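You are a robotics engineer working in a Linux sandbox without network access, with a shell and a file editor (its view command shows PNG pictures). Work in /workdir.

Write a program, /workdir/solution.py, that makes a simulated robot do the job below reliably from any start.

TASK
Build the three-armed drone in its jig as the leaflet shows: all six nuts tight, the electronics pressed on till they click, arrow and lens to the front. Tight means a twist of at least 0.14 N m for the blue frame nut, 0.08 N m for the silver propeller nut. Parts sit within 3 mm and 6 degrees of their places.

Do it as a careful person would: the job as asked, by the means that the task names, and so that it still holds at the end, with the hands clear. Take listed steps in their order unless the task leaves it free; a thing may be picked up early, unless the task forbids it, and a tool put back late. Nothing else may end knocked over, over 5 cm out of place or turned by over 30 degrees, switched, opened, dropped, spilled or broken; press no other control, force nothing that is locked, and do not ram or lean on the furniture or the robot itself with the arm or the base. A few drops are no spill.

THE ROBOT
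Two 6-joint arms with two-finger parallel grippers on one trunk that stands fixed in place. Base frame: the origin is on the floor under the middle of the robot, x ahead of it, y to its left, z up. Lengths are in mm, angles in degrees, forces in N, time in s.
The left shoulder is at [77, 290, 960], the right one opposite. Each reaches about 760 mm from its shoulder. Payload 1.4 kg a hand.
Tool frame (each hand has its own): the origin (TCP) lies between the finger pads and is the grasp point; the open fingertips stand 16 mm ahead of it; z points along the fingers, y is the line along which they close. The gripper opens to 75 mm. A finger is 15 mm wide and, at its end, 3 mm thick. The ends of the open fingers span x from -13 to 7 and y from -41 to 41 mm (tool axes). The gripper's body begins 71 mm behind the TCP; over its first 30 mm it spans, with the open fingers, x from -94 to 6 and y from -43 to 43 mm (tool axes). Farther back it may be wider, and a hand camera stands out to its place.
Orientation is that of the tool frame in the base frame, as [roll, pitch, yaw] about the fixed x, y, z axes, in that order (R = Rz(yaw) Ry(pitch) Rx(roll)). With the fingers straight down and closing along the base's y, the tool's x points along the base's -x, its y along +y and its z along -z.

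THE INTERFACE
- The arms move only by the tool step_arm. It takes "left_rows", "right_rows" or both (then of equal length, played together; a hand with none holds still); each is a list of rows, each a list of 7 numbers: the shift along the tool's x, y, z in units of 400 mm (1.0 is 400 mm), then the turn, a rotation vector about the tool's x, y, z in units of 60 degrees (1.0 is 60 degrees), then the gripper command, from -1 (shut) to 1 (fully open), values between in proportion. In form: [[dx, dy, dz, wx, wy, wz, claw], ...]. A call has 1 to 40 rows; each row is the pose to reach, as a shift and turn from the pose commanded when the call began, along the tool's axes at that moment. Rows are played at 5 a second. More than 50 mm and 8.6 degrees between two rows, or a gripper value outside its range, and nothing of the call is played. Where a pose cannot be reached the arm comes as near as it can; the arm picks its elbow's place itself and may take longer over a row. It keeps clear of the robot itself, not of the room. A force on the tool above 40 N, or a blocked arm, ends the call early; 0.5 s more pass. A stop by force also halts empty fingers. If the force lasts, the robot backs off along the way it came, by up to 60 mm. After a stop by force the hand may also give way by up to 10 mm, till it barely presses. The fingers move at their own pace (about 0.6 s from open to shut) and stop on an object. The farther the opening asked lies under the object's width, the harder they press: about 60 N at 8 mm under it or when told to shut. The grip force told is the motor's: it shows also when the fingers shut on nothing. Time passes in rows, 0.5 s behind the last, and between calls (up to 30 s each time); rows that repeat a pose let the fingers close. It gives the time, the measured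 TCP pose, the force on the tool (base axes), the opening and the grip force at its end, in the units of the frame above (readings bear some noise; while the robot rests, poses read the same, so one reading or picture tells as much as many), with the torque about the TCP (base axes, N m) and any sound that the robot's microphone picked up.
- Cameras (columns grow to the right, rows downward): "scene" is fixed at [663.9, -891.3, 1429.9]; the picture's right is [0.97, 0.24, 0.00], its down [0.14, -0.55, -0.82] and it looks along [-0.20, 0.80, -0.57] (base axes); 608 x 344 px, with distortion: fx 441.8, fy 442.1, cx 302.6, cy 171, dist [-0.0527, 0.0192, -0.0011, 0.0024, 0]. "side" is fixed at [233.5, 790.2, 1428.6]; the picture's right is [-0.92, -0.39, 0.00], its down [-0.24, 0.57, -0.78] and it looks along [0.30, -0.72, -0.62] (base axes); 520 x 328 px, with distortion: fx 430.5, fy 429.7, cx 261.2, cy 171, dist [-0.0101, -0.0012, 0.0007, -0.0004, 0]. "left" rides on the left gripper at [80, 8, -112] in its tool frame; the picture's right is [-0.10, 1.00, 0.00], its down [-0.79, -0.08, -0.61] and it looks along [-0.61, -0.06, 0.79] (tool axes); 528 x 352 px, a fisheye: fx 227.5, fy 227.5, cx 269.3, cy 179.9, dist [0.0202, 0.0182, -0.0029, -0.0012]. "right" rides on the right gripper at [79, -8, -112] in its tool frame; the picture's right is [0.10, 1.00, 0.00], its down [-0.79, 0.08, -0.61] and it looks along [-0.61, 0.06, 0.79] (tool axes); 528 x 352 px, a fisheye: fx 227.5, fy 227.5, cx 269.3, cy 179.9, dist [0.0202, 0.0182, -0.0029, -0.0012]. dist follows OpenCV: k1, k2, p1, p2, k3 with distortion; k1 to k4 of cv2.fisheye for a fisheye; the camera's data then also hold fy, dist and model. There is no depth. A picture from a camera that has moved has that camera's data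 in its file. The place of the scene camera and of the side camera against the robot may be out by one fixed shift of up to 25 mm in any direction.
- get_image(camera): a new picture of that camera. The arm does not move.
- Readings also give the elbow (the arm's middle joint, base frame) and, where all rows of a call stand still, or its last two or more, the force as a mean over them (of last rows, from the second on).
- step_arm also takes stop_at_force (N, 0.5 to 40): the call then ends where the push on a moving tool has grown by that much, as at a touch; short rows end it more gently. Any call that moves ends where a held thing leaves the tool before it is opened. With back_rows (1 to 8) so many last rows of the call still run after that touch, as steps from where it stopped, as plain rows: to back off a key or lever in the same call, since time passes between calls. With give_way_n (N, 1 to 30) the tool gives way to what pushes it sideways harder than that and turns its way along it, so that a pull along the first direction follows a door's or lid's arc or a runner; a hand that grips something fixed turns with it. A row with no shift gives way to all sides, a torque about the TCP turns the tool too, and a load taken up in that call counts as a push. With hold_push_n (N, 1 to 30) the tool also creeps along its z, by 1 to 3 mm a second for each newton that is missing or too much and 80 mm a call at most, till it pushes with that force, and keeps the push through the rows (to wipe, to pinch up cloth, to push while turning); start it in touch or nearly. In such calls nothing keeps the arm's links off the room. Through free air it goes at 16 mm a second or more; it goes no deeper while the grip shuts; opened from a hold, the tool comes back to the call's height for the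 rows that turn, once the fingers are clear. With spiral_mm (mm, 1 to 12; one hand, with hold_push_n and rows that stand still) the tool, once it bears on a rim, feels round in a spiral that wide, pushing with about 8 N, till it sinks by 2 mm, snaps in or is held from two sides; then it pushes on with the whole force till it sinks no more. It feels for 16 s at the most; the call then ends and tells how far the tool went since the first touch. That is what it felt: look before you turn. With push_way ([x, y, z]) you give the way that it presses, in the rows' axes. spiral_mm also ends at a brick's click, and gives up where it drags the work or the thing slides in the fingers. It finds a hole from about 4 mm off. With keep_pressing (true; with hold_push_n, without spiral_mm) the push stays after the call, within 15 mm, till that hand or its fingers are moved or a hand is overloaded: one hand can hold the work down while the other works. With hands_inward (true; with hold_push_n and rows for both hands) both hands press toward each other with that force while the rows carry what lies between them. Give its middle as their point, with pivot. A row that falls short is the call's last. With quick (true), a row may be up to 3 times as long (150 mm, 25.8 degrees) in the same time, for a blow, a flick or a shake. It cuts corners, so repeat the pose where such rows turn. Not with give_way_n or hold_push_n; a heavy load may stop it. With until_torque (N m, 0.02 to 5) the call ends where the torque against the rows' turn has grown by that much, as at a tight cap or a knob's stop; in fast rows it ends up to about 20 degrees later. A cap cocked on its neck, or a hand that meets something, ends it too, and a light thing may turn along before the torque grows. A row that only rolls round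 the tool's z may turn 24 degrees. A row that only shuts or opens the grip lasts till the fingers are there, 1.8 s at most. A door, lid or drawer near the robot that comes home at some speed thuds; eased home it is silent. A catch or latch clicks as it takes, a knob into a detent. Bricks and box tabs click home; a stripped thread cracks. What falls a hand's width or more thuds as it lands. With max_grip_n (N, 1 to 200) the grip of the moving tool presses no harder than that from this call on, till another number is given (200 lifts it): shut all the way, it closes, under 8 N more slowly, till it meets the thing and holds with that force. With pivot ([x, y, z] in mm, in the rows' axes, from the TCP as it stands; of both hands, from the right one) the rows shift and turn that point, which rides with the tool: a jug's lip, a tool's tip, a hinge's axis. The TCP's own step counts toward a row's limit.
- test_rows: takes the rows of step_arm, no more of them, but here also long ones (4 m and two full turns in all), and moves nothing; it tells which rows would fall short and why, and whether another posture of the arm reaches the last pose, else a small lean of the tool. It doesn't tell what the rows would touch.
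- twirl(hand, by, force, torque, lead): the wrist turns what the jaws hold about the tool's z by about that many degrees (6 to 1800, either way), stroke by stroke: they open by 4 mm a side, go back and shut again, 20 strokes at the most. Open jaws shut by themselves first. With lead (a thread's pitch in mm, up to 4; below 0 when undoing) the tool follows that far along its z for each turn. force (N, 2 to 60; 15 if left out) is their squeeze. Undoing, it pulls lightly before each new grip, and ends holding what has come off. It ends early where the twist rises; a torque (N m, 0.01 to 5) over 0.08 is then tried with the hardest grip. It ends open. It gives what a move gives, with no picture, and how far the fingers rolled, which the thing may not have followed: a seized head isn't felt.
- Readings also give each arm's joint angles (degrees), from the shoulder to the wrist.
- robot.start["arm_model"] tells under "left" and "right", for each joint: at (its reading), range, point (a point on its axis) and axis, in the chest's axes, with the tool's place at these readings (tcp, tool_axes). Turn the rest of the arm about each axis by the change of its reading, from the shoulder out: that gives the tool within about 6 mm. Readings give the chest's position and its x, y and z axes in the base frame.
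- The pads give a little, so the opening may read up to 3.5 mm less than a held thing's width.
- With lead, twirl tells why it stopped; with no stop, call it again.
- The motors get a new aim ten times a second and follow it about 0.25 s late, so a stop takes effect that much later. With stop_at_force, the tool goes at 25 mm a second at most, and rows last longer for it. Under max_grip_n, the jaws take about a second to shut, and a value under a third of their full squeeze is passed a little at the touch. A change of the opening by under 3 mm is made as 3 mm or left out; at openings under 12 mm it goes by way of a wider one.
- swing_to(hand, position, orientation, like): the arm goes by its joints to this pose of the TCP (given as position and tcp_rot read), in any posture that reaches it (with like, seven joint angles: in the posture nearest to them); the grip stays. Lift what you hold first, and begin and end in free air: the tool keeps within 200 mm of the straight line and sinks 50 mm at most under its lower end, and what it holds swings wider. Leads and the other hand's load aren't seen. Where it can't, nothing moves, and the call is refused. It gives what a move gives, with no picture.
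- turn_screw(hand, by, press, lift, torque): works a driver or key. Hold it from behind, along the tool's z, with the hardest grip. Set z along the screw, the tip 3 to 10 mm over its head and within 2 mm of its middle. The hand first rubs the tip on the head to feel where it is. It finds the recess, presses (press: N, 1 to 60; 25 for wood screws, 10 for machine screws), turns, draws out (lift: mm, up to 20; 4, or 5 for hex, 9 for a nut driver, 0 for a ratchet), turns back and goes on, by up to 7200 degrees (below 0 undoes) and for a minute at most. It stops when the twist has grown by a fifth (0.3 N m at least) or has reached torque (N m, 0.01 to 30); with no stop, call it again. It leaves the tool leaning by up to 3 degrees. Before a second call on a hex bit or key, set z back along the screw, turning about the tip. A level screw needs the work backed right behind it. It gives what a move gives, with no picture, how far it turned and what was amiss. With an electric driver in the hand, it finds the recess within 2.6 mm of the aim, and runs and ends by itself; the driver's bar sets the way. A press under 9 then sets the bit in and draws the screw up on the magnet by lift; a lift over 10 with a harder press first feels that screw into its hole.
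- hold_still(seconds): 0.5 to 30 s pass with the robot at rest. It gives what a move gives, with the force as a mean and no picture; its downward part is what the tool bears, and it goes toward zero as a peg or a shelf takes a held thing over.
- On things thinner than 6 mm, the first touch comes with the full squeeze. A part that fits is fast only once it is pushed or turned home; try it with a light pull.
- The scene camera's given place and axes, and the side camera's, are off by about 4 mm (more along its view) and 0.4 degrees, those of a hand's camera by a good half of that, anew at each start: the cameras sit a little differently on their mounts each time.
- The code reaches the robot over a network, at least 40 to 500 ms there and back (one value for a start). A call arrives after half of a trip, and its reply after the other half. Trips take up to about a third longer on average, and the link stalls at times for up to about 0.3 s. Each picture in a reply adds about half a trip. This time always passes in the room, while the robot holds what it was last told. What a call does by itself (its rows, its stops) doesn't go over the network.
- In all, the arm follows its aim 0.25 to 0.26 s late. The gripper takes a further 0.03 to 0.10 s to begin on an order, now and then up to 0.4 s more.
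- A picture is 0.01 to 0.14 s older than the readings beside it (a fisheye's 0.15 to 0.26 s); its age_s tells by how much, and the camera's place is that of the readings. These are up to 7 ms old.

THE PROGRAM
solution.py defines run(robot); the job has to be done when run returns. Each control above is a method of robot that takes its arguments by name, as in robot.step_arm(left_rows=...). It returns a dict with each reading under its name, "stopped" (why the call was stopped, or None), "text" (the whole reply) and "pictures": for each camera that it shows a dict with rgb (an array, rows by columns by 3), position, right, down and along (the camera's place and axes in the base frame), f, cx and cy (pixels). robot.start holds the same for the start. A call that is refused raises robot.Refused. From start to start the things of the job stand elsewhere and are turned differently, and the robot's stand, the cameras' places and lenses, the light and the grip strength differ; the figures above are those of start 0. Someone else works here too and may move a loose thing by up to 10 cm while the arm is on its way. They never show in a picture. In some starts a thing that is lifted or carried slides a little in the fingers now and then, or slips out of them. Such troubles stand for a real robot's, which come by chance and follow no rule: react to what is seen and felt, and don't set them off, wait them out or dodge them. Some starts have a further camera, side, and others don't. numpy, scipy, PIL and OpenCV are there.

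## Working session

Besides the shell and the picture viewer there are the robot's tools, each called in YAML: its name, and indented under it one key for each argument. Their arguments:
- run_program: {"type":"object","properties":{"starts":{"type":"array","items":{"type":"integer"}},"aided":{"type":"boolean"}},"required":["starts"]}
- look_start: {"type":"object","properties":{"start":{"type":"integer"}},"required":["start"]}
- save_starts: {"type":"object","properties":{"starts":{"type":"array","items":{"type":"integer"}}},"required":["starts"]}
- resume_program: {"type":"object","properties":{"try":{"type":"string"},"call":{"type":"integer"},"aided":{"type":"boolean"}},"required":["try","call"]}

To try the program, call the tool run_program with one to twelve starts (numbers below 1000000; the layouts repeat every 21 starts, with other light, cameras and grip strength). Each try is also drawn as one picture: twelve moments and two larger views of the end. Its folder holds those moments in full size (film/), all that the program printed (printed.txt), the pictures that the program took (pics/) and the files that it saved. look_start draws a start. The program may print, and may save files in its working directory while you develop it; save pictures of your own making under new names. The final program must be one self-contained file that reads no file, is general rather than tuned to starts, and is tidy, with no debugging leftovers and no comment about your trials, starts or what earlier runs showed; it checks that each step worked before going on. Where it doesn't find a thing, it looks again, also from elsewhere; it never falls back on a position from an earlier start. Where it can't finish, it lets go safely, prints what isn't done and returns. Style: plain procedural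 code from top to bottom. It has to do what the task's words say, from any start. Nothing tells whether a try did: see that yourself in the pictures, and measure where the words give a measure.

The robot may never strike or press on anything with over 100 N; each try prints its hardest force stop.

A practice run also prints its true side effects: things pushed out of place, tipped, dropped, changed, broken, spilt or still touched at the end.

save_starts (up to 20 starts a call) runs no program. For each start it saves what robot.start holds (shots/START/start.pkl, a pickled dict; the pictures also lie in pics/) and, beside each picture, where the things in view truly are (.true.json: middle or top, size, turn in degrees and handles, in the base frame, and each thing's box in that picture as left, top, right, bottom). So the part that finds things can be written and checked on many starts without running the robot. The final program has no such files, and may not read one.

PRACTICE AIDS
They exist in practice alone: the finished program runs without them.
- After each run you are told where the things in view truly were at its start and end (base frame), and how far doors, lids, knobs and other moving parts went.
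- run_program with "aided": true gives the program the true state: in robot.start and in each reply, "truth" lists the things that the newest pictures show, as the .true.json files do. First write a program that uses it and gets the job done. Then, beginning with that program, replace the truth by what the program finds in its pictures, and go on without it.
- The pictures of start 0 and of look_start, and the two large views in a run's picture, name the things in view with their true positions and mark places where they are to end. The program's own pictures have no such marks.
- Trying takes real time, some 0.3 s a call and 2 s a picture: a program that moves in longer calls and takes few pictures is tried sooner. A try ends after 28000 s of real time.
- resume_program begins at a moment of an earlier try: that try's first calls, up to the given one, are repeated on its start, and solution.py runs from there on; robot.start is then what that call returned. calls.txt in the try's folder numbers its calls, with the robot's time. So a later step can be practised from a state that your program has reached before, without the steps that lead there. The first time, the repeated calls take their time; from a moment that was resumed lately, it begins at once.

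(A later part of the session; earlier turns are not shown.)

```bash
cd /workdir && cat src/j_survey.py src/k_build.py
```

```text
# ---------------------------------------------------------------- looking round

def begin(robot):
    """The job's record: the hands, the model of their errors, and the parts found so far."""
    job = dict(robot=robot, clicks=0, jig=None, parts=[], lost=[], clutter=np.zeros((0, 3)), model=np.r_[0, 0, 0, ERRORS, ERRORS],
               doubt=np.diag(np.r_[30, 30, 8, ERRORS_SPREAD, ERRORS_SPREAD] ** 2), left={}, right={})
    take_readings(job, robot.start)
    for hand in HANDS:
        picture = robot.start["pictures"][hand]
        job[hand].update(aim=job[hand]["read"], opening=75.0, held=None, mount=find_mount(job, hand, picture), lens=make_view(picture))
        level = tool_at(SHOULDER[hand] + [390, 0, -110])
        learn(job, lambda model: (level, true_pose(job, hand, level, model)), np.diag([2, 2, 1, 1e4, 1e4, 1e4]))
    return job


def nearer_hand(point):
    return HANDS[bool(point[1] < 0)]


def look_at(job, hand, point, distance=270, twist=0, pitch=-5):
    """Takes a hand to where its camera shows a point clear of the fingers, about as asked, and takes a picture."""
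    asked = [(d, slant, t, p) for d in range(distance, 560, 25) for slant in (10, 18, 25) for t in (twist, twist / 2, 0)
             for p in range(-20, 46, 5)]
    asked.sort(key=lambda a: (a[0] - distance) / 4 + abs(a[1] - 14) + abs(a[2] - twist) + abs(a[3] - pitch))
    for d, slant, t, p in asked:
        at = tool_at(point, bearing(hand, point) + t, p) @ pose(
            [d * np.sin(np.radians(slant)) - 80, 0, 112 - d * np.cos(np.radians(slant))])
        if at[2, 3] > MAT_TOP + 115 and ease(hand, at) > 10:
            break
    park(job, other(hand))
    travel(job, hand, at, 75)
    return snap(job, hand)


def set_jig(job, at):
    seat = dict(base=dict(at=at), place=(0, 0, 0), yaw=0)
    job.update(jig=at, parts=[dict(kind="lower plate", state="fitted", at=at, seat=seat, play=[1.5, 1.5, 0.3, 0.6, 0.6, 1.2])])


def spot_jig(job, point):
    """Looks at a point; tells the jig's likeliest pose in that picture and the share of its edges found there."""
    stand = merged([(SHAPES["jig"], np.eye(4)), (SHAPES["lower plate"], np.eye(4))])
    view, best = look_at(job, nearer_hand(point), [*point, MAT_TOP], 320), (0, None)
    mask_out(view, view["near"])
    for score, at in search([view], stand, np.eye(4), pose([*point, MAT_TOP + 1]), (250, 250), range(0, 360, 8), 2):
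        for turn in (0, 180):
            at = at @ pose(turn=[0, 0, turn])
            share = fit([view], stand, slide(view, stand, at, 36, rolls=(-5, -2.5, 0, 2.5, 5)), [12, 12, 12, 5, 5, 5],
                        reaches=(8, 6, 4, 3, 2, 1.5), pivot=view["tool"][:3, 3], prior=at)[1]
            say("jig?", score, share, at[:3, 3], heading(at))  #DBG
            best = (share, at) if share > best[0] else best
    return best


def find_jig(job):
    """Looks for the jig from several places. Tells whether it was found."""
    for point in ([450, 60], [450, -60], [430, 300], [430, -300], [600, 150], [600, -150], [280, 100], [280, -100]):
        share, at = spot_jig(job, point)
        if share > 0.6 and np.linalg.norm(at[:2, 3] - point) > 100:
            share, at = spot_jig(job, at[:2, 3])
        if share > 0.7:
            job["model"][:3] = at[0, 3], at[1, 3], heading(at)
            set_jig(job, at)
            return True
    return False


def survey(job, spots=((-70, 170), (-330, -165, 0, 165, 330)), **more):
    """Pictures of the whole mat and its surroundings."""
    points = [carry(job["jig"], [x, y, 0]) for k, y in enumerate(spots[1]) for x in spots[0][::(-1) ** k]]
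    views = []
    for hand in HANDS:
        for point in points:
            if nearer_hand(point) == hand:
                views.append(look_at(job, hand, point, **more))
                sight(job, views[-1:])
    return views


def calibrate(job):
    """Learns the jig's place and the arms' errors from pictures of the jig, taken in different postures."""
    views = []
    for hand in HANDS:
        for k, (distance, twist, pitch) in enumerate(((270, 0, 0), (240, 75, -5), (240, -75, -5), (240, 0, 40))):
            views.append(look_at(job, hand, carry(job["jig"], [20, 0, 0]), distance, twist, pitch))
            sight(job, views[-1:], wide=k < 3)
            set_jig(job, jig_pose(job["model"]))
    job["doubt"][:3], job["doubt"][:, :3] = 0, 0
    for view in views:
        if view["seen"] is not None:
            place_view(job, view, job["jig"] @ view["seen"])
    return [view for view in views if view["seen"] is not None]


def table_area(job):
    return job["jig"] @ pose([52, 0, -1]), (240, 430)


def find_clutter(job, views):
    """Notes where wood lies on the mat that is not the jig: the plate's rest."""
    area = job["jig"] @ pose([*MAT_MIDDLE, 7])
    wood = cv2.morphologyEx(colour_map(views, "wood", area, MAT_HALF - 8), cv2.MORPH_OPEN, np.ones((2, 2)))
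    job["clutter"] = carry(area, level_grid(MAT_HALF - 8)[wood > 0.5])


def look_for(job, point, **more):
    """Looks for the missing parts round a point, from one place and, while they are missing or doubtful, from others."""
    views, known = [], len(job["parts"])
    for twist in (0, 50, -50):
        job["parts"][known:] = [part for part in job["parts"][known:] if not doubtful(part)]
        if any(missing(job, kind) for kind in KIT):
            views.append(look_at(job, nearer_hand(point), [*point[:2], MAT_TOP], twist=twist, **more))
            sight(job, views[-1:])
            find_parts(job, views, pose([*point[:2], MAT_TOP]), (160, 160))


def look_again(job, wanted):
    """Looks for lost parts where they were last and then, as long as one is wanted, everywhere."""
    while job["lost"]:
        look_for(job, job["lost"].pop(), distance=240)
    for spots, twist in ((((-70, 170), (-330, -165, 0, 165, 330)), 30), (((-120, 40, 200), (-370, -220, -70, 70, 220, 370)), -30)):
        if wanted():
            find_parts(job, survey(job, spots, distance=230, twist=twist), *table_area(job))


def loose(job, kind):
    return [part for part in job["parts"] if upright(part["kind"]) == kind and part["state"] == "loose"]


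# ---------------------------------------------------------------- the leaflet's steps
# A seat: the kind of part, which earlier part bears it (0 is the lower plate) and its place and heading there,
# how high over that the part rests until it is pressed or turned home, and how much higher it first meets the seat.

TIGHT = [0.3, 0.3, 0.4, 0.3, 0.3, 0.3]


def seat_for(kind, on, place, yaw=0, rest=0.0, entry=0.0, play=TIGHT, clicks=False, **more):
    return dict(kind=kind, on=on, place=place, yaw=yaw, rest=rest, entry=entry, play=play, clicks=clicks, part=None, **more)


def leaflet(base):
    seats = [
        *[seat_for("arm", 0, (*stud, 30.7), yaw, entry=24, play=TIGHT[:5] + [2]) for stud, yaw in zip(STUDS, (90, -90, 0))],
        seat_for("plate", 0, (0, 0, 40), entry=14.5, play=[0.4, 0.4, 1.5, 0.5, 10, 0.5]),
        *[seat_for("frame nut", 0, (*stud, 42.5), rest=5.5, entry=6.3, play=[0.3, 0.3, 10, 1, 1, 1], over=4, squeeze=200, twist=0.24) for stud in STUDS],
        *[seat_for(kind, 4, (*POCKETS[kind][:2], 3), rest=1.5, entry=4, clicks=True) for kind in ("battery", "controller", "camera", "receiver")],
        seat_for("antenna", 4, (-78, -21, 6.5), rest=2, entry=7, clicks=True),
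        seat_for("GPS", 4, (38, -19, 27.7), rest=1.2, entry=6.7, clicks=True),
        *[seat_for("propeller", on, (82, 0, 26.3), 90, entry=19, play=[0.4, 0.4, 0.5, 1, 1, 360]) for on in (1, 2, 3)],
        *[seat_for("propeller nut", on, (82, 0, 34.3), rest=5, entry=5, play=[0.3, 0.3, 10, 1, 1, 1], over=13 + on, squeeze=22, twist=0.15) for on in (1, 2, 3)]]
    for seat in seats:
        seat["base"] = dict(at=goal_of(seats[seat["on"] - 1])) if seat["on"] else base
    return seats


def last_seat(job, kind):
    return [seat for seat in job["seats"] if seat["kind"] == upright(kind)][-1]


def pick(job, part, way):
    """Picks a part up as a carry says."""
    say("PLAN", part["kind"], way[3], way[0], way[4][2, 3] > 760, way[1]["name"], way[4][:2, 3])  #DBG
    job["target"] = part
    take(job, way[3], part, *way[1:3])


def restage(job, part, way):
    pick(job, part, way)
    put_down(job, *way[3:])
    job["target"] = None


def free_up(job, part):
    """If a part is hard to pick up, moves a neighbour that bars the way, or combs the part. Tells whether it did."""
    kind, at, rating = part["kind"], part["at"], access(job, part)
    if rating > -22:
        return False
    near = [p for p in job["parts"] if p["state"] == "loose" and 0 < np.linalg.norm(gap(p["at"], at)[:3]) < 230]
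    alone = best_way(kind, at, [at], obstacles(job, part, *near), False)
    if alone and alone[0] > rating + 8:
        neighbour = min(near, key=lambda p: room_rating(kind, alone[1], at, carry(p["at"], skin(SHAPES[p["kind"]])), 12))
        way = best_stage(job, neighbour, last_seat(job, neighbour["kind"]))[0]
        if way:
            restage(job, neighbour, way)
            return True
    hand, tools = best_comb(job, part, rating + 6) if kind == "propeller" or rating == -np.inf else (None, None)
    if hand:
        comb(job, hand, part, tools)
    return hand is not None


def set_up(job, part):
    """Rights a tipped part, or takes a step toward that. Tells whether it did."""
    way = best_righting(job, part)
    if way is None and free_up(job, part):
        return True
    way = way or best_stage(job, part, last_seat(job, part["kind"]))[0]
    if way:
        restage(job, part, way)
    return way is not None


def bring_nearer(job):
    """Deals with one part that is tipped or would be hard to pick up when its turn has come. Tells whether there was one."""
    if any(set_up(job, part) for part in job["parts"] if part["state"] == "loose" and part["kind"] not in KIT):
        return True
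    rated = [(access(by_then(job, last_seat(job, p["kind"])), p), p) for p in job["parts"] if p["state"] == "loose" and p["kind"] in KIT]
    for later, part in sorted(rated, key=lambda entry: entry[0]):
        if later < -22 or later < min(access(job, part) - 4, -8):
            say("HARD", part["kind"], later, access(job, part), part["at"][:2, 3])  #DBG
            if free_up(job, part):
                return True
            way = best_stage(job, part, last_seat(job, part["kind"]))[0]
            if way:
                restage(job, part, way)
                return True
    return False


def make_room(job):
    """Finds all parts, and brings the awkward ones nearer while the drone is not yet in the way."""
    wanted = sum(KIT.values())
    for part in filter(doubtful, job["parts"][1:]):
        forget(job, part, part["at"][:3, 3])
    for _ in range(16):
        try:
            recover(job)
            look_again(job, lambda: len(job["parts"]) - 1 < wanted)
            wanted = len(job["parts"]) - 1
            if not bring_nearer(job):
                return
        except Setback as reason:
            print(f"Setback: {reason}.")
            say("SETBACK", reason, job["robot"].n)  #DBG


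def fetch(job, seat):
    """Picks up a part for a seat, by way of a handier place if need be. Gives the hand that holds it."""
    kind = seat["kind"]
    for staged in range(8):
        look_again(job, lambda: not loose(job, kind))
        if any(set_up(job, part) for part in loose(job, kind) if part["kind"] != kind):
            continue
        parts = [part for part in loose(job, kind) if part["kind"] == kind]
        if not parts:
            raise Setback(f"no upright {kind} is to be seen")
        astray = [part for part in parts if np.linalg.norm(gap(part["at"], goal_of(seat))[:3]) < 25]
        ways = [(best_way(kind, part["at"], goals_of(seat), obstacles(job, part)), part) for part in astray or parts]
        way, part = max(ways, key=lambda entry: entry[0][0] if entry[0] else -np.inf)
        rating, exact = way[0] if way else -np.inf, True
        for _, candidate in ways if rating < -7 and (staged == 0 or not way) else ():
            first, onward = best_stage(job, candidate, seat)
            if first and min(onward, first[0] + 8) - 4 > rating:
                way, part, rating, exact = first, candidate, min(onward, first[0] + 8) - 4, False
        if rating < -14 and staged < 3 and free_up(job, part):
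            continue
        if not way:
            raise Setback(f"no way to reach the {kind}")
        if exact:
            pick(job, part, way)
            if kind == "propeller":
                seat["yaw"] = heading(inverse(seat["base"]["at"]) @ way[4] @ way[2]["tool"] @ part["grip"])
            return way[3]
        restage(job, part, way)
    raise Setback(f"the {kind} cannot be brought within easy reach")


def is_seated(job, hand, seat, part, rest):
    """Looks, if need be from several places, whether a part sits on its seat, and notes where it is. None if it is not seen."""
    goal, best, views = raised(goal_of(seat), rest), (0, None), look_both(job, hand)
    starts = {"plate": [about([-7, 0, 0], turn=[0, tip, 0]) for tip in (0, -4.5, -9)],
              "propeller": [pose(turn=yaw * UP) for yaw in range(0, 180, 9)]}.get(part["kind"], [np.eye(4)])
    slack = [1.5, 1.5, 2, 1.5, 2.5, 8 if part["kind"] == "propeller" else 2]
    for twist in (None, 50, -50, 0):
        if twist is not None:
            views = views[-1:] + [look_at(job, hand, goal[:3, 3], 200, twist)]
            sight(job, views[-1:])
        best = max([best] + [fit_part(job, part, goal @ start, views, slack) for start in starts], key=lambda entry: entry[0])
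        miss = offset(part["kind"], goal if best[1] is None else best[1], goal)
        say("CHECK", part["kind"], best[0], miss)  #DBG
        truth(job, goal[:3, 3], {"frame nut": "blue", "propeller nut": "silver", "propeller": "orange"}.get(part["kind"], part["kind"]))  #DBG
        seated = np.linalg.norm(miss[:3]) < 3 and np.abs(miss[3:]).max() < 4 + max(seat["play"][3:5])
        if best[0] > 0.4 and seated:
            break
    part["at"] = best[1] if best[0] > 0.4 else goal
    return seated if best[0] > 0.4 else None


def press_home(job):
    """Presses the electronics again, the last one first, until as many clicks hold as there are of them."""
    seats = [seat for seat in job["seats"] if seat["clicks"] and seat["part"]]
    for seat in seats[-1:] + seats[::-1]:
        if job["clicks"] < len(seats):
            press_on_top(job, seat)
    if job["clicks"] < len(seats):
        print("Not all of the electronics were heard to click.")
    job["clicks"] = len(seats)


def fill(job, seat):
    """Puts a part on a seat, unless one is there already, and makes it fast."""
    if seat["part"] is None:
        hand = fetch(job, seat)
        part, clicks = job[hand]["held"], job["clicks"]
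        dump(job, "held%d" % (len(job["built"]) - 1))  #DBG
        insert(job, hand, seat)
        let_go(job, hand)
        job["target"] = None
        if not is_seated(job, hand, seat, part, seat["rest"] * (job["clicks"] == clicks)) and job["clicks"] == clicks:
            raise Setback(f"the {part['kind']} is not on its seat")
        part.update(state="fitted", seat=seat, play=seat["play"])
        seat["part"] = part
    if "twist" in seat:
        dump(job, "rest%d" % (len(job["built"]) - 1))  #DBG
        hand = tighten(job, seat, seat["part"])
        under = job["built"][seat["over"]]
        if under["kind"] == "plate":
            under.update(at=goal_of(under["seat"]), play=TIGHT)
        else:
            is_seated(job, hand, under["seat"], under, 0)
        if is_seated(job, hand, seat, seat["part"], 0) is False:
            raise Setback(f"the {seat['kind']} has not run all the way down")
    press_home(job)


def recover(job):
    """After a setback: sets down what is held, clears the hands, and has the part in question looked for anew."""
    for hand in HANDS:
        part = job[hand]["held"]
        if part:
            slide_to(job, hand, above(hand, true_pose(job, hand), 35), 5)
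            put_down(job, hand, part["at"])
        elif true_pose(job, hand)[2, 3] < MAT_TOP + 100:
            back_off(job, hand, 9 * (job[hand]["opening"] == 0))
    if job.get("target") is not None and any(p is job["target"] for p in job["parts"]):
        forget(job, job["target"], job["target"]["at"][:3, 3])
    job["target"] = None


def assemble(job):
    """Goes through the leaflet's steps, trying each several times, as far as it gets."""
    for seat in job["seats"][len(job["built"]) - 1:]:
        seat["base"] = job["built"][seat["on"]]
        dump(job, "seat%d" % (len(job["built"]) - 1))  #DBG
        for attempt in range(5):
            try:
                if attempt:
                    recover(job)
                fill(job, seat)
                job["built"].append(seat["part"])
                break
            except Setback as reason:
                print(f"Setback: {reason}.")
                say("SETBACK", reason, job["robot"].n)  #DBG
        else:
            return


def run(robot):
    robot = Timed(robot)  #DBG
    job = begin(robot)
    if not find_jig(job):
        print("Not done: the jig was not found.")
        return
    views = calibrate(job) + survey(job)
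    find_parts(job, views, *table_area(job))
    find_clutter(job, views)
    job.update(built=job["parts"][:1], seats=leaflet(job["parts"][0]))
    make_room(job)
    assemble(job)
    left = [seat["kind"] for seat in job["seats"][len(job["built"]) - 1:]]
    for _ in range(3):
        try:
            recover(job)
            for hand in HANDS:
                park(job, hand)
            break
        except Setback as reason:
            print(f"Setback: {reason}.")
    print("Not fitted: " + ", ".join(left) + "." if left else "The drone is built.")
    robot.report()  #DBG
```

```bash
cd /workdir && cat src/g_finding.py; cat dev/xlib2.py; cat mk.sh; cat dev/sub.py
```

```text
# ---------------------------------------------------------------- finding things by their colours

# Ranges of hue, saturation and value.
COLOURS = {"wood": (32, 47, 0.17, 0.5, 115, 999), "blue": (208, 229, 0.38, 1, 75, 999), "navy": (231, 255, 0.3, 1, 35, 999),
           "purple": (256, 290, 0.3, 1, 60, 999), "red": (-12, 12, 0.42, 1, 60, 999), "orange": (13, 29, 0.6, 1, 130, 999),
           "yellow": (43, 58, 0.52, 1, 85, 999), "green": (100, 165, 0.3, 1, 40, 999), "white": (-20, 340, 0, 0.15, 178, 999),
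           "dark": (-20, 340, 0, 0.4, 0, 90), "metal": (-20, 340, 0, 0.27, 75, 205)}
CELL = 2.0


def has_colour(rgb, name):
    hue, saturation, value = np.moveaxis(cv2.cvtColor(np.float32(rgb), cv2.COLOR_RGB2HSV), -1, 0)
    a, b, c, d, e, f = COLOURS[name]
    return ((hue - a) % 360 <= b - a) & (c <= saturation) & (saturation <= d) & (e <= value) & (value <= f)


def colour_mask(view, name):
    """The pixels of a colour; metal is told from the mat by being a little warmer than its surroundings."""
    if name not in view:
        rgb = cv2.GaussianBlur(view["rgb"], (0, 0), 1.0 if name == "metal" else 0.6)
        view[name] = has_colour(rgb, name)
        if name == "metal":
            warmth = tint_image(view, True)[..., 2]
            view[name] &= warmth > np.clip(cv2.medianBlur(np.uint8(warmth + 50), 45), 35, 60) - 34.0
            view[name] &= cv2.dilate(warmth, np.ones((3, 3))) < 75
    return np.float32(view[name])


def level_grid(half):
    return np.pad(np.moveaxis(np.mgrid[-half[0]:half[0] + 0.1:CELL, -half[1]:half[1] + 0.1:CELL], 0, -1), ((0, 0), (0, 0), (0, 1)))


def top_view(form, rest):
    """A resting shape as seen from above: for its main colours their name, height and cells, and all of its cells."""
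    floor = level_grid([CELL * (np.linalg.norm(carry(rest, form["a"])[:, :2], axis=1).max() // CELL + 5)] * 2)
    far, body, part = (m.reshape(floor.shape[:2]) for m in cast([(form, rest)], 1e5 * UP, unit(floor.reshape(-1, 3) - 1e5 * UP))[:3])
    layers = [(name, has_colour(form["colour"][part], name) & (body >= 0)) for name in COLOURS]
    layers = [(name, own) for name, own in layers if own.sum() > (0.9 if name == "metal" else 0.1) * (body >= 0).sum()]
    return [(name, np.median(1e5 - far[own]), np.float32(own)) for name, own in layers], np.float32(body >= 0)


def colour_map(views, name, area, half):
    """How much the views show a colour at each cell of a level area around a pose."""
    cells, total, weights = carry(area, level_grid(half)), 0, 1e-4
    for view in views:
        to = view["at"][:3, 3] - cells[::3, ::3]
        sharp = (to[..., 2] / np.linalg.norm(to, axis=-1) ** 3 * view["f"][0] ** 2) ** 1.5
        both = cv2.warpAffine(np.float32(np.dstack([project(view, cells[::3, ::3]), sharp])), 3 * np.eye(2, 3), cells.shape[1::-1],
                              borderMode=cv2.BORDER_REPLICATE)
        weight = both[..., 2] * cv2.remap(view["free"], both[..., :2], None, cv2.INTER_LINEAR)
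        total, weights = total + weight * sample(colour_mask(view, name), both[..., :2]), weights + weight
    return np.float32(total / weights)


def mask_out(view, known):
    """Takes the pixels that known things cover out of the view's free ones."""
    if "free" not in view:
        pixels = pixel_grid(view, 2)
        view.update(rays=unproject(view, pixels), free=np.float32(in_picture(view, pixel_grid(view, 1), 1)))
    high, wide = view["free"].shape
    clear = np.float32(cast(known, view["at"][:3, 3], view["rays"])[1] < 0).reshape((high + 1) // 2, -1)
    view["free"] *= cv2.resize(cv2.erode(clear, np.ones((3, 3))), (wide, high), interpolation=cv2.INTER_NEAREST)


def search(views, form, rest, area, half, yaws, count):
    """The poses in an area at which a shape's colours match the views best, with their scores."""
    layers, whole = top_view(form, rest)
    maps = [colour_map(views, name, raised(area, height), half) for name, height, own in layers]
    ring = cv2.dilate(whole, np.ones((9, 9))) - cv2.dilate(whole, np.ones((3, 3)))
    best = turn = -np.ones_like(maps[0])
    for yaw in yaws:
        spin = cv2.getRotationMatrix2D((len(whole) // 2,) * 2, float(yaw), 1)
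        patterns = [cv2.warpAffine(own / own.sum() - 0.8 * ring / ring.sum() - 0.3 * (whole - own) / whole.sum(), spin, own.shape)
                    for name, height, own in layers]
        scores = [cv2.filter2D(seen, -1, pattern, borderType=cv2.BORDER_CONSTANT) for seen, pattern in zip(maps, patterns)]
        score = (np.mean(scores, 0) + np.min(scores, 0)) / 2
        best, turn = np.maximum(score, best), np.where(score > best, yaw, turn)
    peaks = np.argwhere((best == cv2.dilate(best, np.ones((9, 9)))) & (best > 0.1) & (reach_to(carry(area, level_grid(half))) < 775))
    peaks = sorted(map(tuple, peaks), key=lambda cell: -best[cell])[:count]
    return [(best[cell], area @ pose([*(np.array(cell) * CELL - half), 0], [0, 0, turn[cell]]) @ rest) for cell in peaks]


def fit_part(job, part, at, views, slack, span=0):
    """The share of a standing part's edges that the views show near a pose, and the pose at which they do."""
    form = SHAPES[part["kind"]]
    others = bodies(job, part, near=at[:3, 3]) + carried(job, views[-1]) + [(SHAPES["table"], job["jig"])]
    start = slide(views[-1], form, at, span, others) if span else at
    return fit(views, form, start, slack, others, (5, 3, 2, 1.5) if span else (3, 2, 1.5), carry(at, form["middle"].mean(0)), at)[::-1]


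def refit(job, part, views, slack, span=0):
    """Corrects a standing part's pose from views. Tells what share of its edges is where it should be."""
    share, at = fit_part(job, part, part["at"], views, slack, span)
    if share > 0.3:
        part["at"] = at
    return share


def best_views(views, form, at):
    """The three views that show a shape best, the best one last."""
    points = carry(at, form["middle"])

    def worth(view):
        to = view["at"][:3, 3] - points
        return np.mean(sample(view["free"], project(view, points)) * to[:, 2] / np.linalg.norm(to, axis=1) ** 3)
    ranked = sorted(views, key=worth)[-3:]
    return [view for view in ranked if worth(view) >= 0.3 * worth(ranked[-1])]


def in_view(job, part, view):
    """Whether other things leave most of a part's edges to be seen."""
    seen, whole = (len(outline(view, SHAPES[part["kind"]], part["at"], others)["edge"]) for others in (bodies(job, part), ()))
    return seen > 0.5 * whole


def missing(job, kind):
    return KIT[kind] - sum(upright(part["kind"]) == kind for part in job["parts"])


def middle_of(kind, at):
    return carry(at, (SHAPES[kind]["a"].min(0) + SHAPES[kind]["a"].max(0)) / 2)


def confirm(job, kind, at, views):
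    """The part near a pose, or turned on the spot, that fits the best views best, with the share of its edges found."""
    views, best = best_views(views, SHAPES[kind], at), dict(share=0)
    slack = {"plate": [4, 4, 6, 4, 4, 8], "propeller": [4, 4, 1.5, 2, 2, 8]}.get(kind, [4, 4, 0.7, 1, 1, 8])
    for yaw in range(0, 360 // SYMMETRY.get(kind, 1), 180 if upright(kind) in LONG else 30):
        for height in (0, 6) if kind == "plate" else (0,):
            trials = [dict(kind=kind, state="loose", at=about(middle_of(kind, at), height * UP, yaw * UP) @ at) for view in views]
            share = np.mean([refit(job, part, [view], slack, 7) for part, view in zip(trials, views)])
            best = dict(trials[-1], share=share) if share > best["share"] else best
    return best


def candidates(job, kind, views, area, half):
    """The parts of a kind that the views seem to show, each with the score of its colours."""
    yaws = range(0, 360 // SYMMETRY.get(kind, 1), 8 if upright(kind) in LONG else 15)
    found = search(views, SHAPES[kind], np.eye(4), area, half, yaws, missing(job, upright(kind)) + (7 if kind == "propeller nut" else 2))
    found = [(score, confirm(job, kind, at, views)) for score, at in found if score > max(0.5 * found[0][0], 0.3 * (kind not in KIT))]
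    return [(score, part) for score, part in found if part["share"] > 0.3]


def doubtful(part):
    return part["kind"] not in KIT or part["share"] < 0.7 - 0.1 * SHAPES[part["kind"]]["faint"]


def find_parts(job, views, area, half):
    """Looks in the views for the parts whose place is not known; for tipped ones where upright ones fit badly."""
    for view in views:
        view.pop("free", None)
        mask_out(view, view["near"] + bodies(job) + carried(job, view))
    for kind in KIT:
        found = candidates(job, kind, views, area, half) if missing(job, kind) else []
        if sum(part["share"] > 0.78 for score, part in found) < missing(job, kind):
            tipped = [entry for name in SHAPES if name.startswith(kind + ",") for entry in candidates(job, name, views, area, half)]
            found += [(score - 0.25, part) for score, part in tipped] + [
                (score, confirm(job, kind, part["at"], views)) for score, part in sorted(tipped, key=lambda entry: -entry[0])[:KIT[kind]]]
        for score, part in sorted(found, key=lambda entry: -entry[0] - 3 * entry[1]["share"]):
            if part["share"] > 0.3: say("     no", part["kind"], score, part["share"], part["at"][:3, 3], heading(part["at"]), lean(part["at"]))  #DBG
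            alike = [middle_of(p["kind"], p["at"]) for p in job["parts"] if upright(p["kind"]) == kind]
            if missing(job, kind) and part["share"] > max(0.3, 0.725 + 0.175 * SHAPES[kind]["faint"] - score / 2) \
                    and all(np.linalg.norm(middle - middle_of(part["kind"], part["at"])) > 14 for middle in alike):
                say("  found", part["kind"], score, part["share"], part["at"][:3, 3], heading(part["at"]), lean(part["at"]))  #DBG
                job["parts"].append(part)
                for view in views:
                    mask_out(view, [(SHAPES[part["kind"]], part["at"])])

import pickle, time, json
np.set_printoptions(suppress=True,precision=2,linewidth=200)
_LOG=open('log.txt','w')
def say(*a): print(*[round(float(x),2) if isinstance(x,(float,np.floating)) else x for x in a],flush=True,file=_LOG)
NAMES={'motor arm':('arm',0,(31.65,0,22)),'orange propeller':('propeller',0,(0,0,4)),'upper frame plate':('plate',90,(-7,0,18)),'blue frame nut':('frame nut',0,(0,0,6)),'silver propeller nut':('propeller nut',0,(0,0,9.4)),'flight controller':('controller',90,(0,0,7)),'flight battery':('battery',90,(0,0,9)),'nose camera':('camera',90,(-4.7,0,10.3))}
def truth_parts(truth):
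    out=[]
    for t in truth:
        if t['name'] not in NAMES: continue
        k,dy,c=NAMES[t['name']]; out.append(dict(kind=k,state='loose',at=pose(t['centre'],[0,0,t['yaw']+dy])@pose(-np.array(c))))
    return out
def dump(job,name):
    n=job['robot'].n
    pickle.dump({k:v for k,v in job.items() if k not in('robot','views')},open('%s_%d.pkl'%(name,n),'wb')); say('DUMP',name,n,'t',job['robot'].last.get('t'))
def restore(robot,path):
    job=pickle.load(open(path,'rb')); job['robot']=robot; robot.n=int(path[:-4].split('_')[-1]); return job
def of(job,kind,state='loose'): return [p for p in job['parts'] if p['kind']==kind and p['state']==state]
def state(job,h,tag): say(tag,'lag',gap(job[h]['read'],job[h]['aim']),'F',job[h]['force'],'T',job[h]['torque'],'w',job[h]['width'])
class Timed:
    def __init__(s,r): s.r=r; s.t={}; s.start=s.last=r.start; s.Refused=r.Refused; s.t0=time.time(); s.truth=r.start.get('truth'); s.n=0; s.pics=0
    def __getattr__(s,n):
        def f(**k):
            t=time.time(); r=getattr(s.r,n)(**k); s.n+=1; e=s.t.setdefault(n,[0,0]); e[0]+=1; e[1]+=time.time()-t
            if 't' in r: s.last=r
            s.truth=r.get('truth') or s.truth
            if n=='get_image': s.pics+=1
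            else:
                l=[x for x in r['text'].split('\n') if x and not x.startswith(('left_','right_','left joints allow','right joints allow','chest','t:','truth'))]
                if l: say('HEARD',s.n,r.get('t'),l)
            return r
        return f
    def report(s): say('TIME',time.time()-s.t0,'cpu',time.process_time(),'sim',s.last.get('t'),{k:(a,round(b)) for k,(a,b) in s.t.items()})
def truth(job,near,name=''):
    T=[t for t in getattr(job['robot'],'truth',None) or [] if name in t['name']]
    if T: t=min(T,key=lambda t:np.linalg.norm(np.array(t['centre'])-near)); say('   TRUTH',t['name'],carry(inverse(job['jig']),t['centre']),t.get('size'),wrap(t.get('yaw',0)-heading(job['jig'])),{k:v for k,v in t.items() if k not in('box','name','centre','size','yaw')})
def resume(robot,path,n):
    """job from a dump, brought to the state after call n"""
    robot=Timed(robot); job=restore(robot,path); robot.n=n; take_readings(job,robot.start); return robot,job
def tr(job,near,name=''):
    job['robot'].get_image(camera='left' if near[1]>0 else 'right'); truth(job,near,name)
def go_on(job,last=19,tries=2):
    for seat in job['seats'][len(job['built'])-1:last]:
        seat['base']=job['built'][seat['on']]; dump(job,'seat%d'%(len(job['built'])-1))
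        for attempt in range(tries):
            try:
                fill(job,seat); break
            except Setback as reason:
                say('SETBACK',reason,job['robot'].n); recover(job)
        job['built'].append(seat['part'] or dict(kind='none'))
    dump(job,'end')
    for hand in HANDS: park(job,hand)
    job['robot'].report()
def take_up(robot,path,n=None):
    robot=Timed(robot); job=restore(robot,'/workdir/runs/'+path); job.setdefault('clicks',sum(bool(s['clicks'] and s['part']) for s in job['seats'])); take_readings(job,dict(robot.start,text=''))
    k=len(job['built'])-1; LEARNT.update({h:job['model'][OWN[h]] for h in HANDS})
    for old,new in zip(job['seats'][k:],leaflet(job['parts'][0])[k:]): old.update({a:b for a,b in new.items() if a not in('part','yaw') and (a!='base' or a not in old)})
    return job
#!/bin/bash
cd /workdir; cat src/*.py dev/xlib2.py "$@" > solution.py
def sub(p,old,new,cnt=1):
    p='/workdir/src/'+p; s=open(p).read(); assert old in s,(p,old); open(p,'w').write(s.replace(old,new) if cnt==0 else s.replace(old,new,cnt))
def cut(p,a,b,new):
    p='/workdir/src/'+p; s=open(p).read(); i=s.index(a); j=s.index(b,i) if b else len(s); open(p,'w').write(s[:i]+new+s[j:])
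```

```bash
cd /workdir; ls runs/039_start0/*.pkl | tr '\n' ' ' | sed 's#runs/039_start0/##g'; echo; for s in 1 2 4 5 6 8 9 13 14 17; do echo -n "$s: "; ls runs/039_start$s/ | grep -E "^(seat|held)1[3-8]_" | tr '\n' ' '; echo; done; free -m; df -h /workdir | tail -1
```

```text
held0_94.pkl held10_668.pkl held11_700.pkl held12_748.pkl held13_788.pkl held14_825.pkl held15_877.pkl held16_910.pkl held16_951.pkl held17_1054.pkl held18_1158.pkl held1_128.pkl held2_159.pkl held3_212.pkl held4_243.pkl held5_312.pkl held6_425.pkl held7_533.pkl held8_573.pkl held9_608.pkl rest16_1007.pkl rest17_1093.pkl rest18_1221.pkl rest4_267.pkl rest5_371.pkl rest6_446.pkl seat0_66.pkl seat10_641.pkl seat11_690.pkl seat12_736.pkl seat13_778.pkl seat14_809.pkl seat15_849.pkl seat16_898.pkl seat17_1044.pkl seat18_1148.pkl seat1_118.pkl seat2_149.pkl seat3_177.pkl seat4_233.pkl seat5_303.pkl seat6_415.pkl seat7_522.pkl seat8_559.pkl seat9_596.pkl 
1: held13_844.pkl held14_879.pkl held15_926.pkl held16_1052.pkl held16_958.pkl held17_1122.pkl held18_1253.pkl seat13_832.pkl seat14_865.pkl seat15_900.pkl seat16_944.pkl seat17_1110.pkl seat18_1200.pkl 
2: seat13_739.pkl 
4: held13_881.pkl held14_912.pkl held15_956.pkl held16_1033.pkl held17_1152.pkl held17_1204.pkl held17_1318.pkl seat13_869.pkl seat14_902.pkl seat15_927.pkl seat16_1019.pkl seat17_1142.pkl 
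5: held13_864.pkl held14_941.pkl seat13_854.pkl seat14_929.pkl seat15_959.pkl 
6: held13_843.pkl held14_900.pkl held15_1203.pkl held16_1236.pkl held17_1308.pkl held18_1388.pkl held18_1445.pkl held18_1529.pkl seat13_833.pkl seat14_873.pkl seat15_918.pkl seat16_1224.pkl seat17_1298.pkl seat18_1379.pkl 
8: 
9: held13_996.pkl held14_1026.pkl held15_1069.pkl held16_1100.pkl held17_1176.pkl held17_1275.pkl held17_1357.pkl held18_1784.pkl seat13_982.pkl seat14_1014.pkl seat15_1041.pkl seat16_1090.pkl seat17_1156.pkl seat18_1420.pkl 
13: held13_776.pkl held14_809.pkl held15_842.pkl held15_875.pkl held15_908.pkl held16_936.pkl held17_1026.pkl held18_1116.pkl held18_1200.pkl held18_1281.pkl seat13_764.pkl seat14_797.pkl seat15_830.pkl seat16_926.pkl seat17_1016.pkl seat18_1107.pkl 
14: held13_834.pkl held14_897.pkl held15_950.pkl held16_1049.pkl held16_983.pkl held17_1131.pkl seat13_824.pkl seat14_887.pkl seat15_918.pkl seat16_971.pkl seat17_1121.pkl seat18_1235.pkl 
17: held13_892.pkl held14_945.pkl seat13_860.pkl seat14_916.pkl seat15_966.pkl 
               total        used        free      shared  buff/cache   available
Mem:            3984         361        3535          13         328        3623
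Swap:              0           0           0
/dev/vda        252G  6.9G   75G   9% /
```

```bash
cd /workdir && cat dev/ld.py; cat /tmp/v2.py; cat dev/lg.py; cat dev/sm.py; head -5 runs/039_start0/calls.txt; sed -n 895,915p runs/039_start0/calls.txt | cut -c1-150
```

```text
import glob,sys,pickle,json
sys.path.insert(0,'/workdir/dev')
for _f in sorted(glob.glob('/workdir/src/*.py')):
    exec(compile(open(_f).read(),_f,'exec'))
def sheet(ims,cols,path,scale=1):
    ims=[np.clip(i,0,255).astype(np.uint8) for i in ims]
    ims=[cv2.resize(i,None,fx=scale,fy=scale,interpolation=cv2.INTER_CUBIC) if scale!=1 else i for i in ims]
    H=max(i.shape[0] for i in ims);W=max(i.shape[1] for i in ims)
    rows=(len(ims)+cols-1)//cols
    out=np.zeros((rows*H,cols*W,3),np.uint8)
    for k,i in enumerate(ims):
        out[k//cols*H:k//cols*H+i.shape[0],k%cols*W:k%cols*W+i.shape[1]]=i
        cv2.putText(out,str(k),(k%cols*W+3,k//cols*H+14),0,0.5,(255,255,0),1)
    cv2.imwrite(path,out[:,:,::-1])
def overlay(view,bodies,centre=None,size=(200,150),z=3,others=(),gain=1.0):
    c=view['c'] if centre is None else project(view,np.array(centre,float))
    o=c-np.array(size)/2
    M=np.array([[z,0,-o[0]*z],[0,z,-o[1]*z]],float)
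    im=np.clip(cv2.warpAffine(view['rgb']*gain,M,(int(size[0]*z),int(size[1]*z)),flags=cv2.INTER_CUBIC),0,255).astype(np.uint8).copy()
    for k,(f,a) in enumerate(bodies):
        e=outline(view,f,a,list(others)+[b for j,b in enumerate(bodies) if j!=k],spacing=max(1.0,4/z),most=3000)
        for p in e['pixels']:
            q=(p-o)*z
            if 0<=q[0]<im.shape[1]-1 and 0<=q[1]<im.shape[0]-1: im[int(round(q[1])),int(round(q[0]))]=(0,255,0)
    return im
def orthov(view,at,w,h,res):
    u,v=np.meshgrid(np.arange(-w/2,w/2,res),np.arange(h/2,-h/2,-res))
    X=carry(at,np.stack([u,v,0*u],-1))
    return cv2.remap(view['rgb'],np.float32(project(view,X)),None,cv2.INTER_CUBIC)
np.set_printoptions(suppress=True,precision=2,linewidth=200)
def say(*a): print(*[round(float(x),2) if isinstance(x,(float,np.floating)) else x for x in a],flush=True)
def load_pic(path):
    p=json.load(open(path[:-4]+'.json')); p['rgb']=cv2.imread(path)[:,:,::-1].copy(); return p
_NM={}
def load_view(job,path,width,start=0):
    h='left' if 'left' in path else 'right'
    if (start,h) not in _NM:
        st=pickle.load(open(f'/workdir/shots/{start}/start.pkl','rb')); j={k:{} for k in HANDS}; take_readings0(j,st)
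        _NM[start,h]=inverse(j[h]['read'])@make_view(st['pictures'][h])['at']
    p=load_pic(path); job[h].update(read=make_view(p)['at']@inverse(_NM[start,h]),width=width)
    return snap(job,h,p)
_x=open('/workdir/dev/xlib2.py').read(); exec(_x[_x.index('NAMES='):_x.index('def dump')])
def cal_survey(s):
    import os
    f=f'/tmp/cal{s}.pkl'
    if os.path.exists(f): return pickle.load(open(f,'rb'))
    D=pickle.load(open(f'/workdir/runs/022_start{s}/survey.pkl','rb'))
    class R: start=D['start']
    job=begin(R); true=pickle.load(open('/workdir/dev/SS.pkl','rb'))[s][0]; del job['robot']
    at=pose([6,-5,0])@true@pose(turn=[0,0,3]); job['model'][:3]=at[0,3],at[1,3],heading(at); set_jig(job,at); V=[]
    for k,r in enumerate(D['views']):
        job[r['hand']].update(read=r['read'],width=r['width']); v=snap(job,r['hand'],r['picture']); anchor(job,v,k%10<3); set_jig(job,jig_pose(job['model'])); V.append(v)
    for v in V: place_view(job,v,job['jig']@v['seen'] if v['seen'] is not None else true_pose(job,v['hand'],v['read']))
    pickle.dump((job,V,dict(truth=D['truth'])),open(f,'wb')); return job,V,D
def truth(*a): pass
def pic_at(run,call):
    import re
    run='/workdir/runs/'+run
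    calls=[int(re.match(r'\s*(\d+)',l).group(1)) for l in open(run+'/calls.txt') if 'get_image' in l]
    pics=sorted(glob.glob(run+'/pics/*.png'),key=lambda p:int(re.match(r'\d+',p.split('/')[-1]).group()))
    return pics[len(pics)-len(calls)+calls.index(call)]
def view_at(job,run,call,width):
    path=pic_at(run,call); h='left' if 'left' in path else 'right'; run='/workdir/runs/'+run
    p=load_pic(path); job[h].update(read=make_view(p)['at']@inverse(NOMINAL[h]),width=width)
    return snap(job,h,p)
def take_readings0(j,st): j["clicks"]=0; take_readings(j,dict(st,text=""))
def _nom():
    st=pickle.load(open('/workdir/shots/0/start.pkl','rb')); j={k:{} for k in HANDS}; take_readings0(j,st)
    return {h:inverse(j[h]['read'])@make_view(st['pictures'][h])['at'] for h in HANDS}
NOMINAL=_nom()
def use_start(s):
    st=pickle.load(open(f'/workdir/shots/{s%21}/start.pkl','rb')); j={k:{} for k in HANDS}; take_readings0(j,st)
    NOMINAL.update({h:inverse(j[h]['read'])@make_view(st['pictures'][h])['at'] for h in HANDS})
def calls_of(run):
    import re
    return [int(re.match(r'\s*(\d+)',l).group(1)) for l in open('/workdir/runs/'+run+'/calls.txt') if 'get_image' in l]
def load_job(run,name):
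    job=pickle.load(open(f'/workdir/runs/{run}/{name}.pkl','rb')); job['robot']=type('R',(),dict(n=0))
    s=int(run.split('start')[1])
    if s<21: use_start(s)
    return job
def lastdump(run,pat,call):
    f=[(int(x[:-4].split('_')[-1]),x.split('/')[-1][:-4]) for x in glob.glob(f'/workdir/runs/{run}/{pat}*.pkl')]
    return max(x for x in f if x[0]<=call)[1]
def pair(run,call):
    job=load_job(run,lastdump(run,'held',call)); h=[h for h in HANDS if job[h]['held']][0]
    return job,h,[view_at(job,run,call-1,job[h]['width']),view_at(job,run,call,75)]
def shift_of(run,call):
    """my call count minus calls.txt's (run 039 counted refused calls)"""
    T=[(int(l.split()[0]),float(l.split()[1])) for l in open(f'/workdir/runs/{run}/calls.txt') if l.split()[0].isdigit()]
    best=0
    for l in open(f'/workdir/runs/{run}/log.txt'):
        w=l.split()
        if l.startswith('DUMP held') and int(w[2])<=call:
            n,t=int(w[2]),float(w[4]); best=n-min(T,key=lambda e:abs(e[1]-t-0.5)+0.001*abs(e[0]-n))[0]
    return best
def pair(run,call):
    job=load_job(run,lastdump(run,'held',call)); h=[h for h in HANDS if job[h]['held']][0]; C=calls_of(run)
    call=next(c for c in range(call,call-8,-1) if c in C and c-1 in C and h in pic_at(run,c-1) and other(h) in pic_at(run,c)) if not shift_of(run,call) else min((c for c in C if c-1 in C),key=lambda c:abs(c-call+shift_of(run,call)) if abs(c-call)<12 else 99)
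    return job,h,[view_at(job,run,call-1,job[h]['width']),view_at(job,run,call,75)]
exec(open('/workdir/dev/ld.py').read())
import re
run=sys.argv[1]; ims=[]
M={}
for l in open(f'/workdir/runs/{run}/log.txt'):
    if l.startswith('  misfit'): m=re.findall(r'\[(.*?)\]',l); M[int(l.split()[1])]=np.array(m[-1].split(),float)
for call in map(int,sys.argv[2:]):
    job,h,V=pair(run,call); seat=job['seats'][len(job['built'])-1]; part=job[h]['held']
    sight(job,V)
    at=V[0]['tool']@part['grip']; print(call,'pick-up estimate',carry(inverse(job['jig']),at[:3,3]),'logged',M[call],'goal',carry(inverse(job['jig']),raised(goal_of(seat),seat['rest'])[:3,3]))
    at[:3,3]=carry(job['jig'],M[call])
    V[1]['near']=V[1]['near']+V[0]['near']
    for v in V: ims.append(overlay(v,[(SHAPES[part['kind']],at)]+bodies(job,near=at[:3,3],radius=100)[1:],goal_of(seat)[:3,3]+[0,0,10],(66,60),6,gain=1.3))
sheet(ims[0::2]+ims[1::2],len(ims)//2,'/tmp/pv.png')
# lg.py RUN START from_call to_call [filter-out regex]: log lines between two calls
import sys,re
run,s,a,b=sys.argv[1],sys.argv[2],int(sys.argv[3]),int(sys.argv[4]); out=sys.argv[5] if len(sys.argv)>5 else 'sight|     no|drone|stroke |stops so far|watch'
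n=0
for l in open(f'/workdir/runs/{run}_start{s}/log.txt'):
    w=l.split()
    if l.startswith('DUMP'): n=int(w[2])
    elif l.startswith(('HEARD','  misfit')): n=int(w[1])
    elif l.startswith('SETBACK'): n=int(w[-1])
    if a<=n<=b and not re.search(out,l): print(re.sub(r' +',' ',l.rstrip())[:190])
# short summary of runs: sm.py 029 [starts]
import sys,glob,re
for d in sorted(glob.glob(f'/workdir/runs/{sys.argv[1]}_start*'),key=lambda d:int(d.split('start')[1])):
    if len(sys.argv)>2 and d.split('start')[1] not in sys.argv[2:]: continue
    out=[]; n=0
    try: L=open(d+'/log.txt').read().split('\n')
    except Exception: continue
    for l in L:
        w=l.split()
        if l.startswith('DUMP seat'): out.append('\n %s@%s t%d:'%(w[1][4:],w[2],float(w[4])))
        elif l.startswith('PLAN'): m=re.match(r'PLAN (.*) (left|right) (\S+) (True|False)',l); out.append(' %s %s%s%s'%(m[1].replace('propeller','prop'),m[2][0].upper(),round(float(m[3])),'' if m[4]=='True' else '(stage)')+('' if float(m[3])>-8 else '{%s}'%re.search(r'\((.*)\)',l)[1].replace(' ','')))
        elif l.startswith('  misfit'): out.append('.')
        elif l.startswith('  press'): out.append('p')
        elif l.startswith('    slid'): out.append('~')
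        elif l.startswith('stroke'): out.append(' stroke %s%s'%(w[1][0].upper(),w[2]))
        elif l.startswith('TIGHT'): out.append(' '+' '.join(w[1:]))
        elif l.startswith('COMB'): out.append(' COMB')
        elif l.startswith('HARD'): out.append(' hard')
        elif l.startswith('TOP PRESS'): out.append(' TOP')
        elif l.startswith('CHECK'): m=re.search(r'([\d.]+) \[',l); out.append(' ck%s'%m[1])
        elif l.startswith('SETBACK'): out.append(' [!'+l[8:].replace('the ','')+']')
        elif l.startswith('OUTLIER'): out.append('o')
        elif l.startswith('HEARD'):
            for k in ('snap','pop','blocked','thud','crack','left the tool'):
                if k in l: out.append(' <%s %s>'%(k,w[1]))
        elif l.startswith('TIME'): out.append('\n '+' '.join(w[:6]))
    print('==',d.split('/')[-1],''.join(out))
1 2.1 s step_arm
2 4.2 s step_arm
3 4.3 s get_image
4 7.2 s step_arm
5 7.2 s get_image
895 1782.7 s step_arm
896 1785.1 s step_arm
897 1785.4 s get_image
898 1785.7 s get_image
899 1790.8 s step_arm
900 1795.6 s step_arm
901 1795.8 s get_image
902 1799.1 s step_arm
903 1799.3 s get_image
904 1802.8 s step_arm
905 1803.0 s get_image
906 1806.7 s step_arm
907 1806.9 s get_image
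908 1808.5 s step_arm
909 1810.6 s step_arm
910 1810.8 s get_image
911 1815.2 s step_arm
912 1819.8 s step_arm
913 1822.7 s step_arm
914 1822.9 s get_image
915 1823.3 s get_image
```

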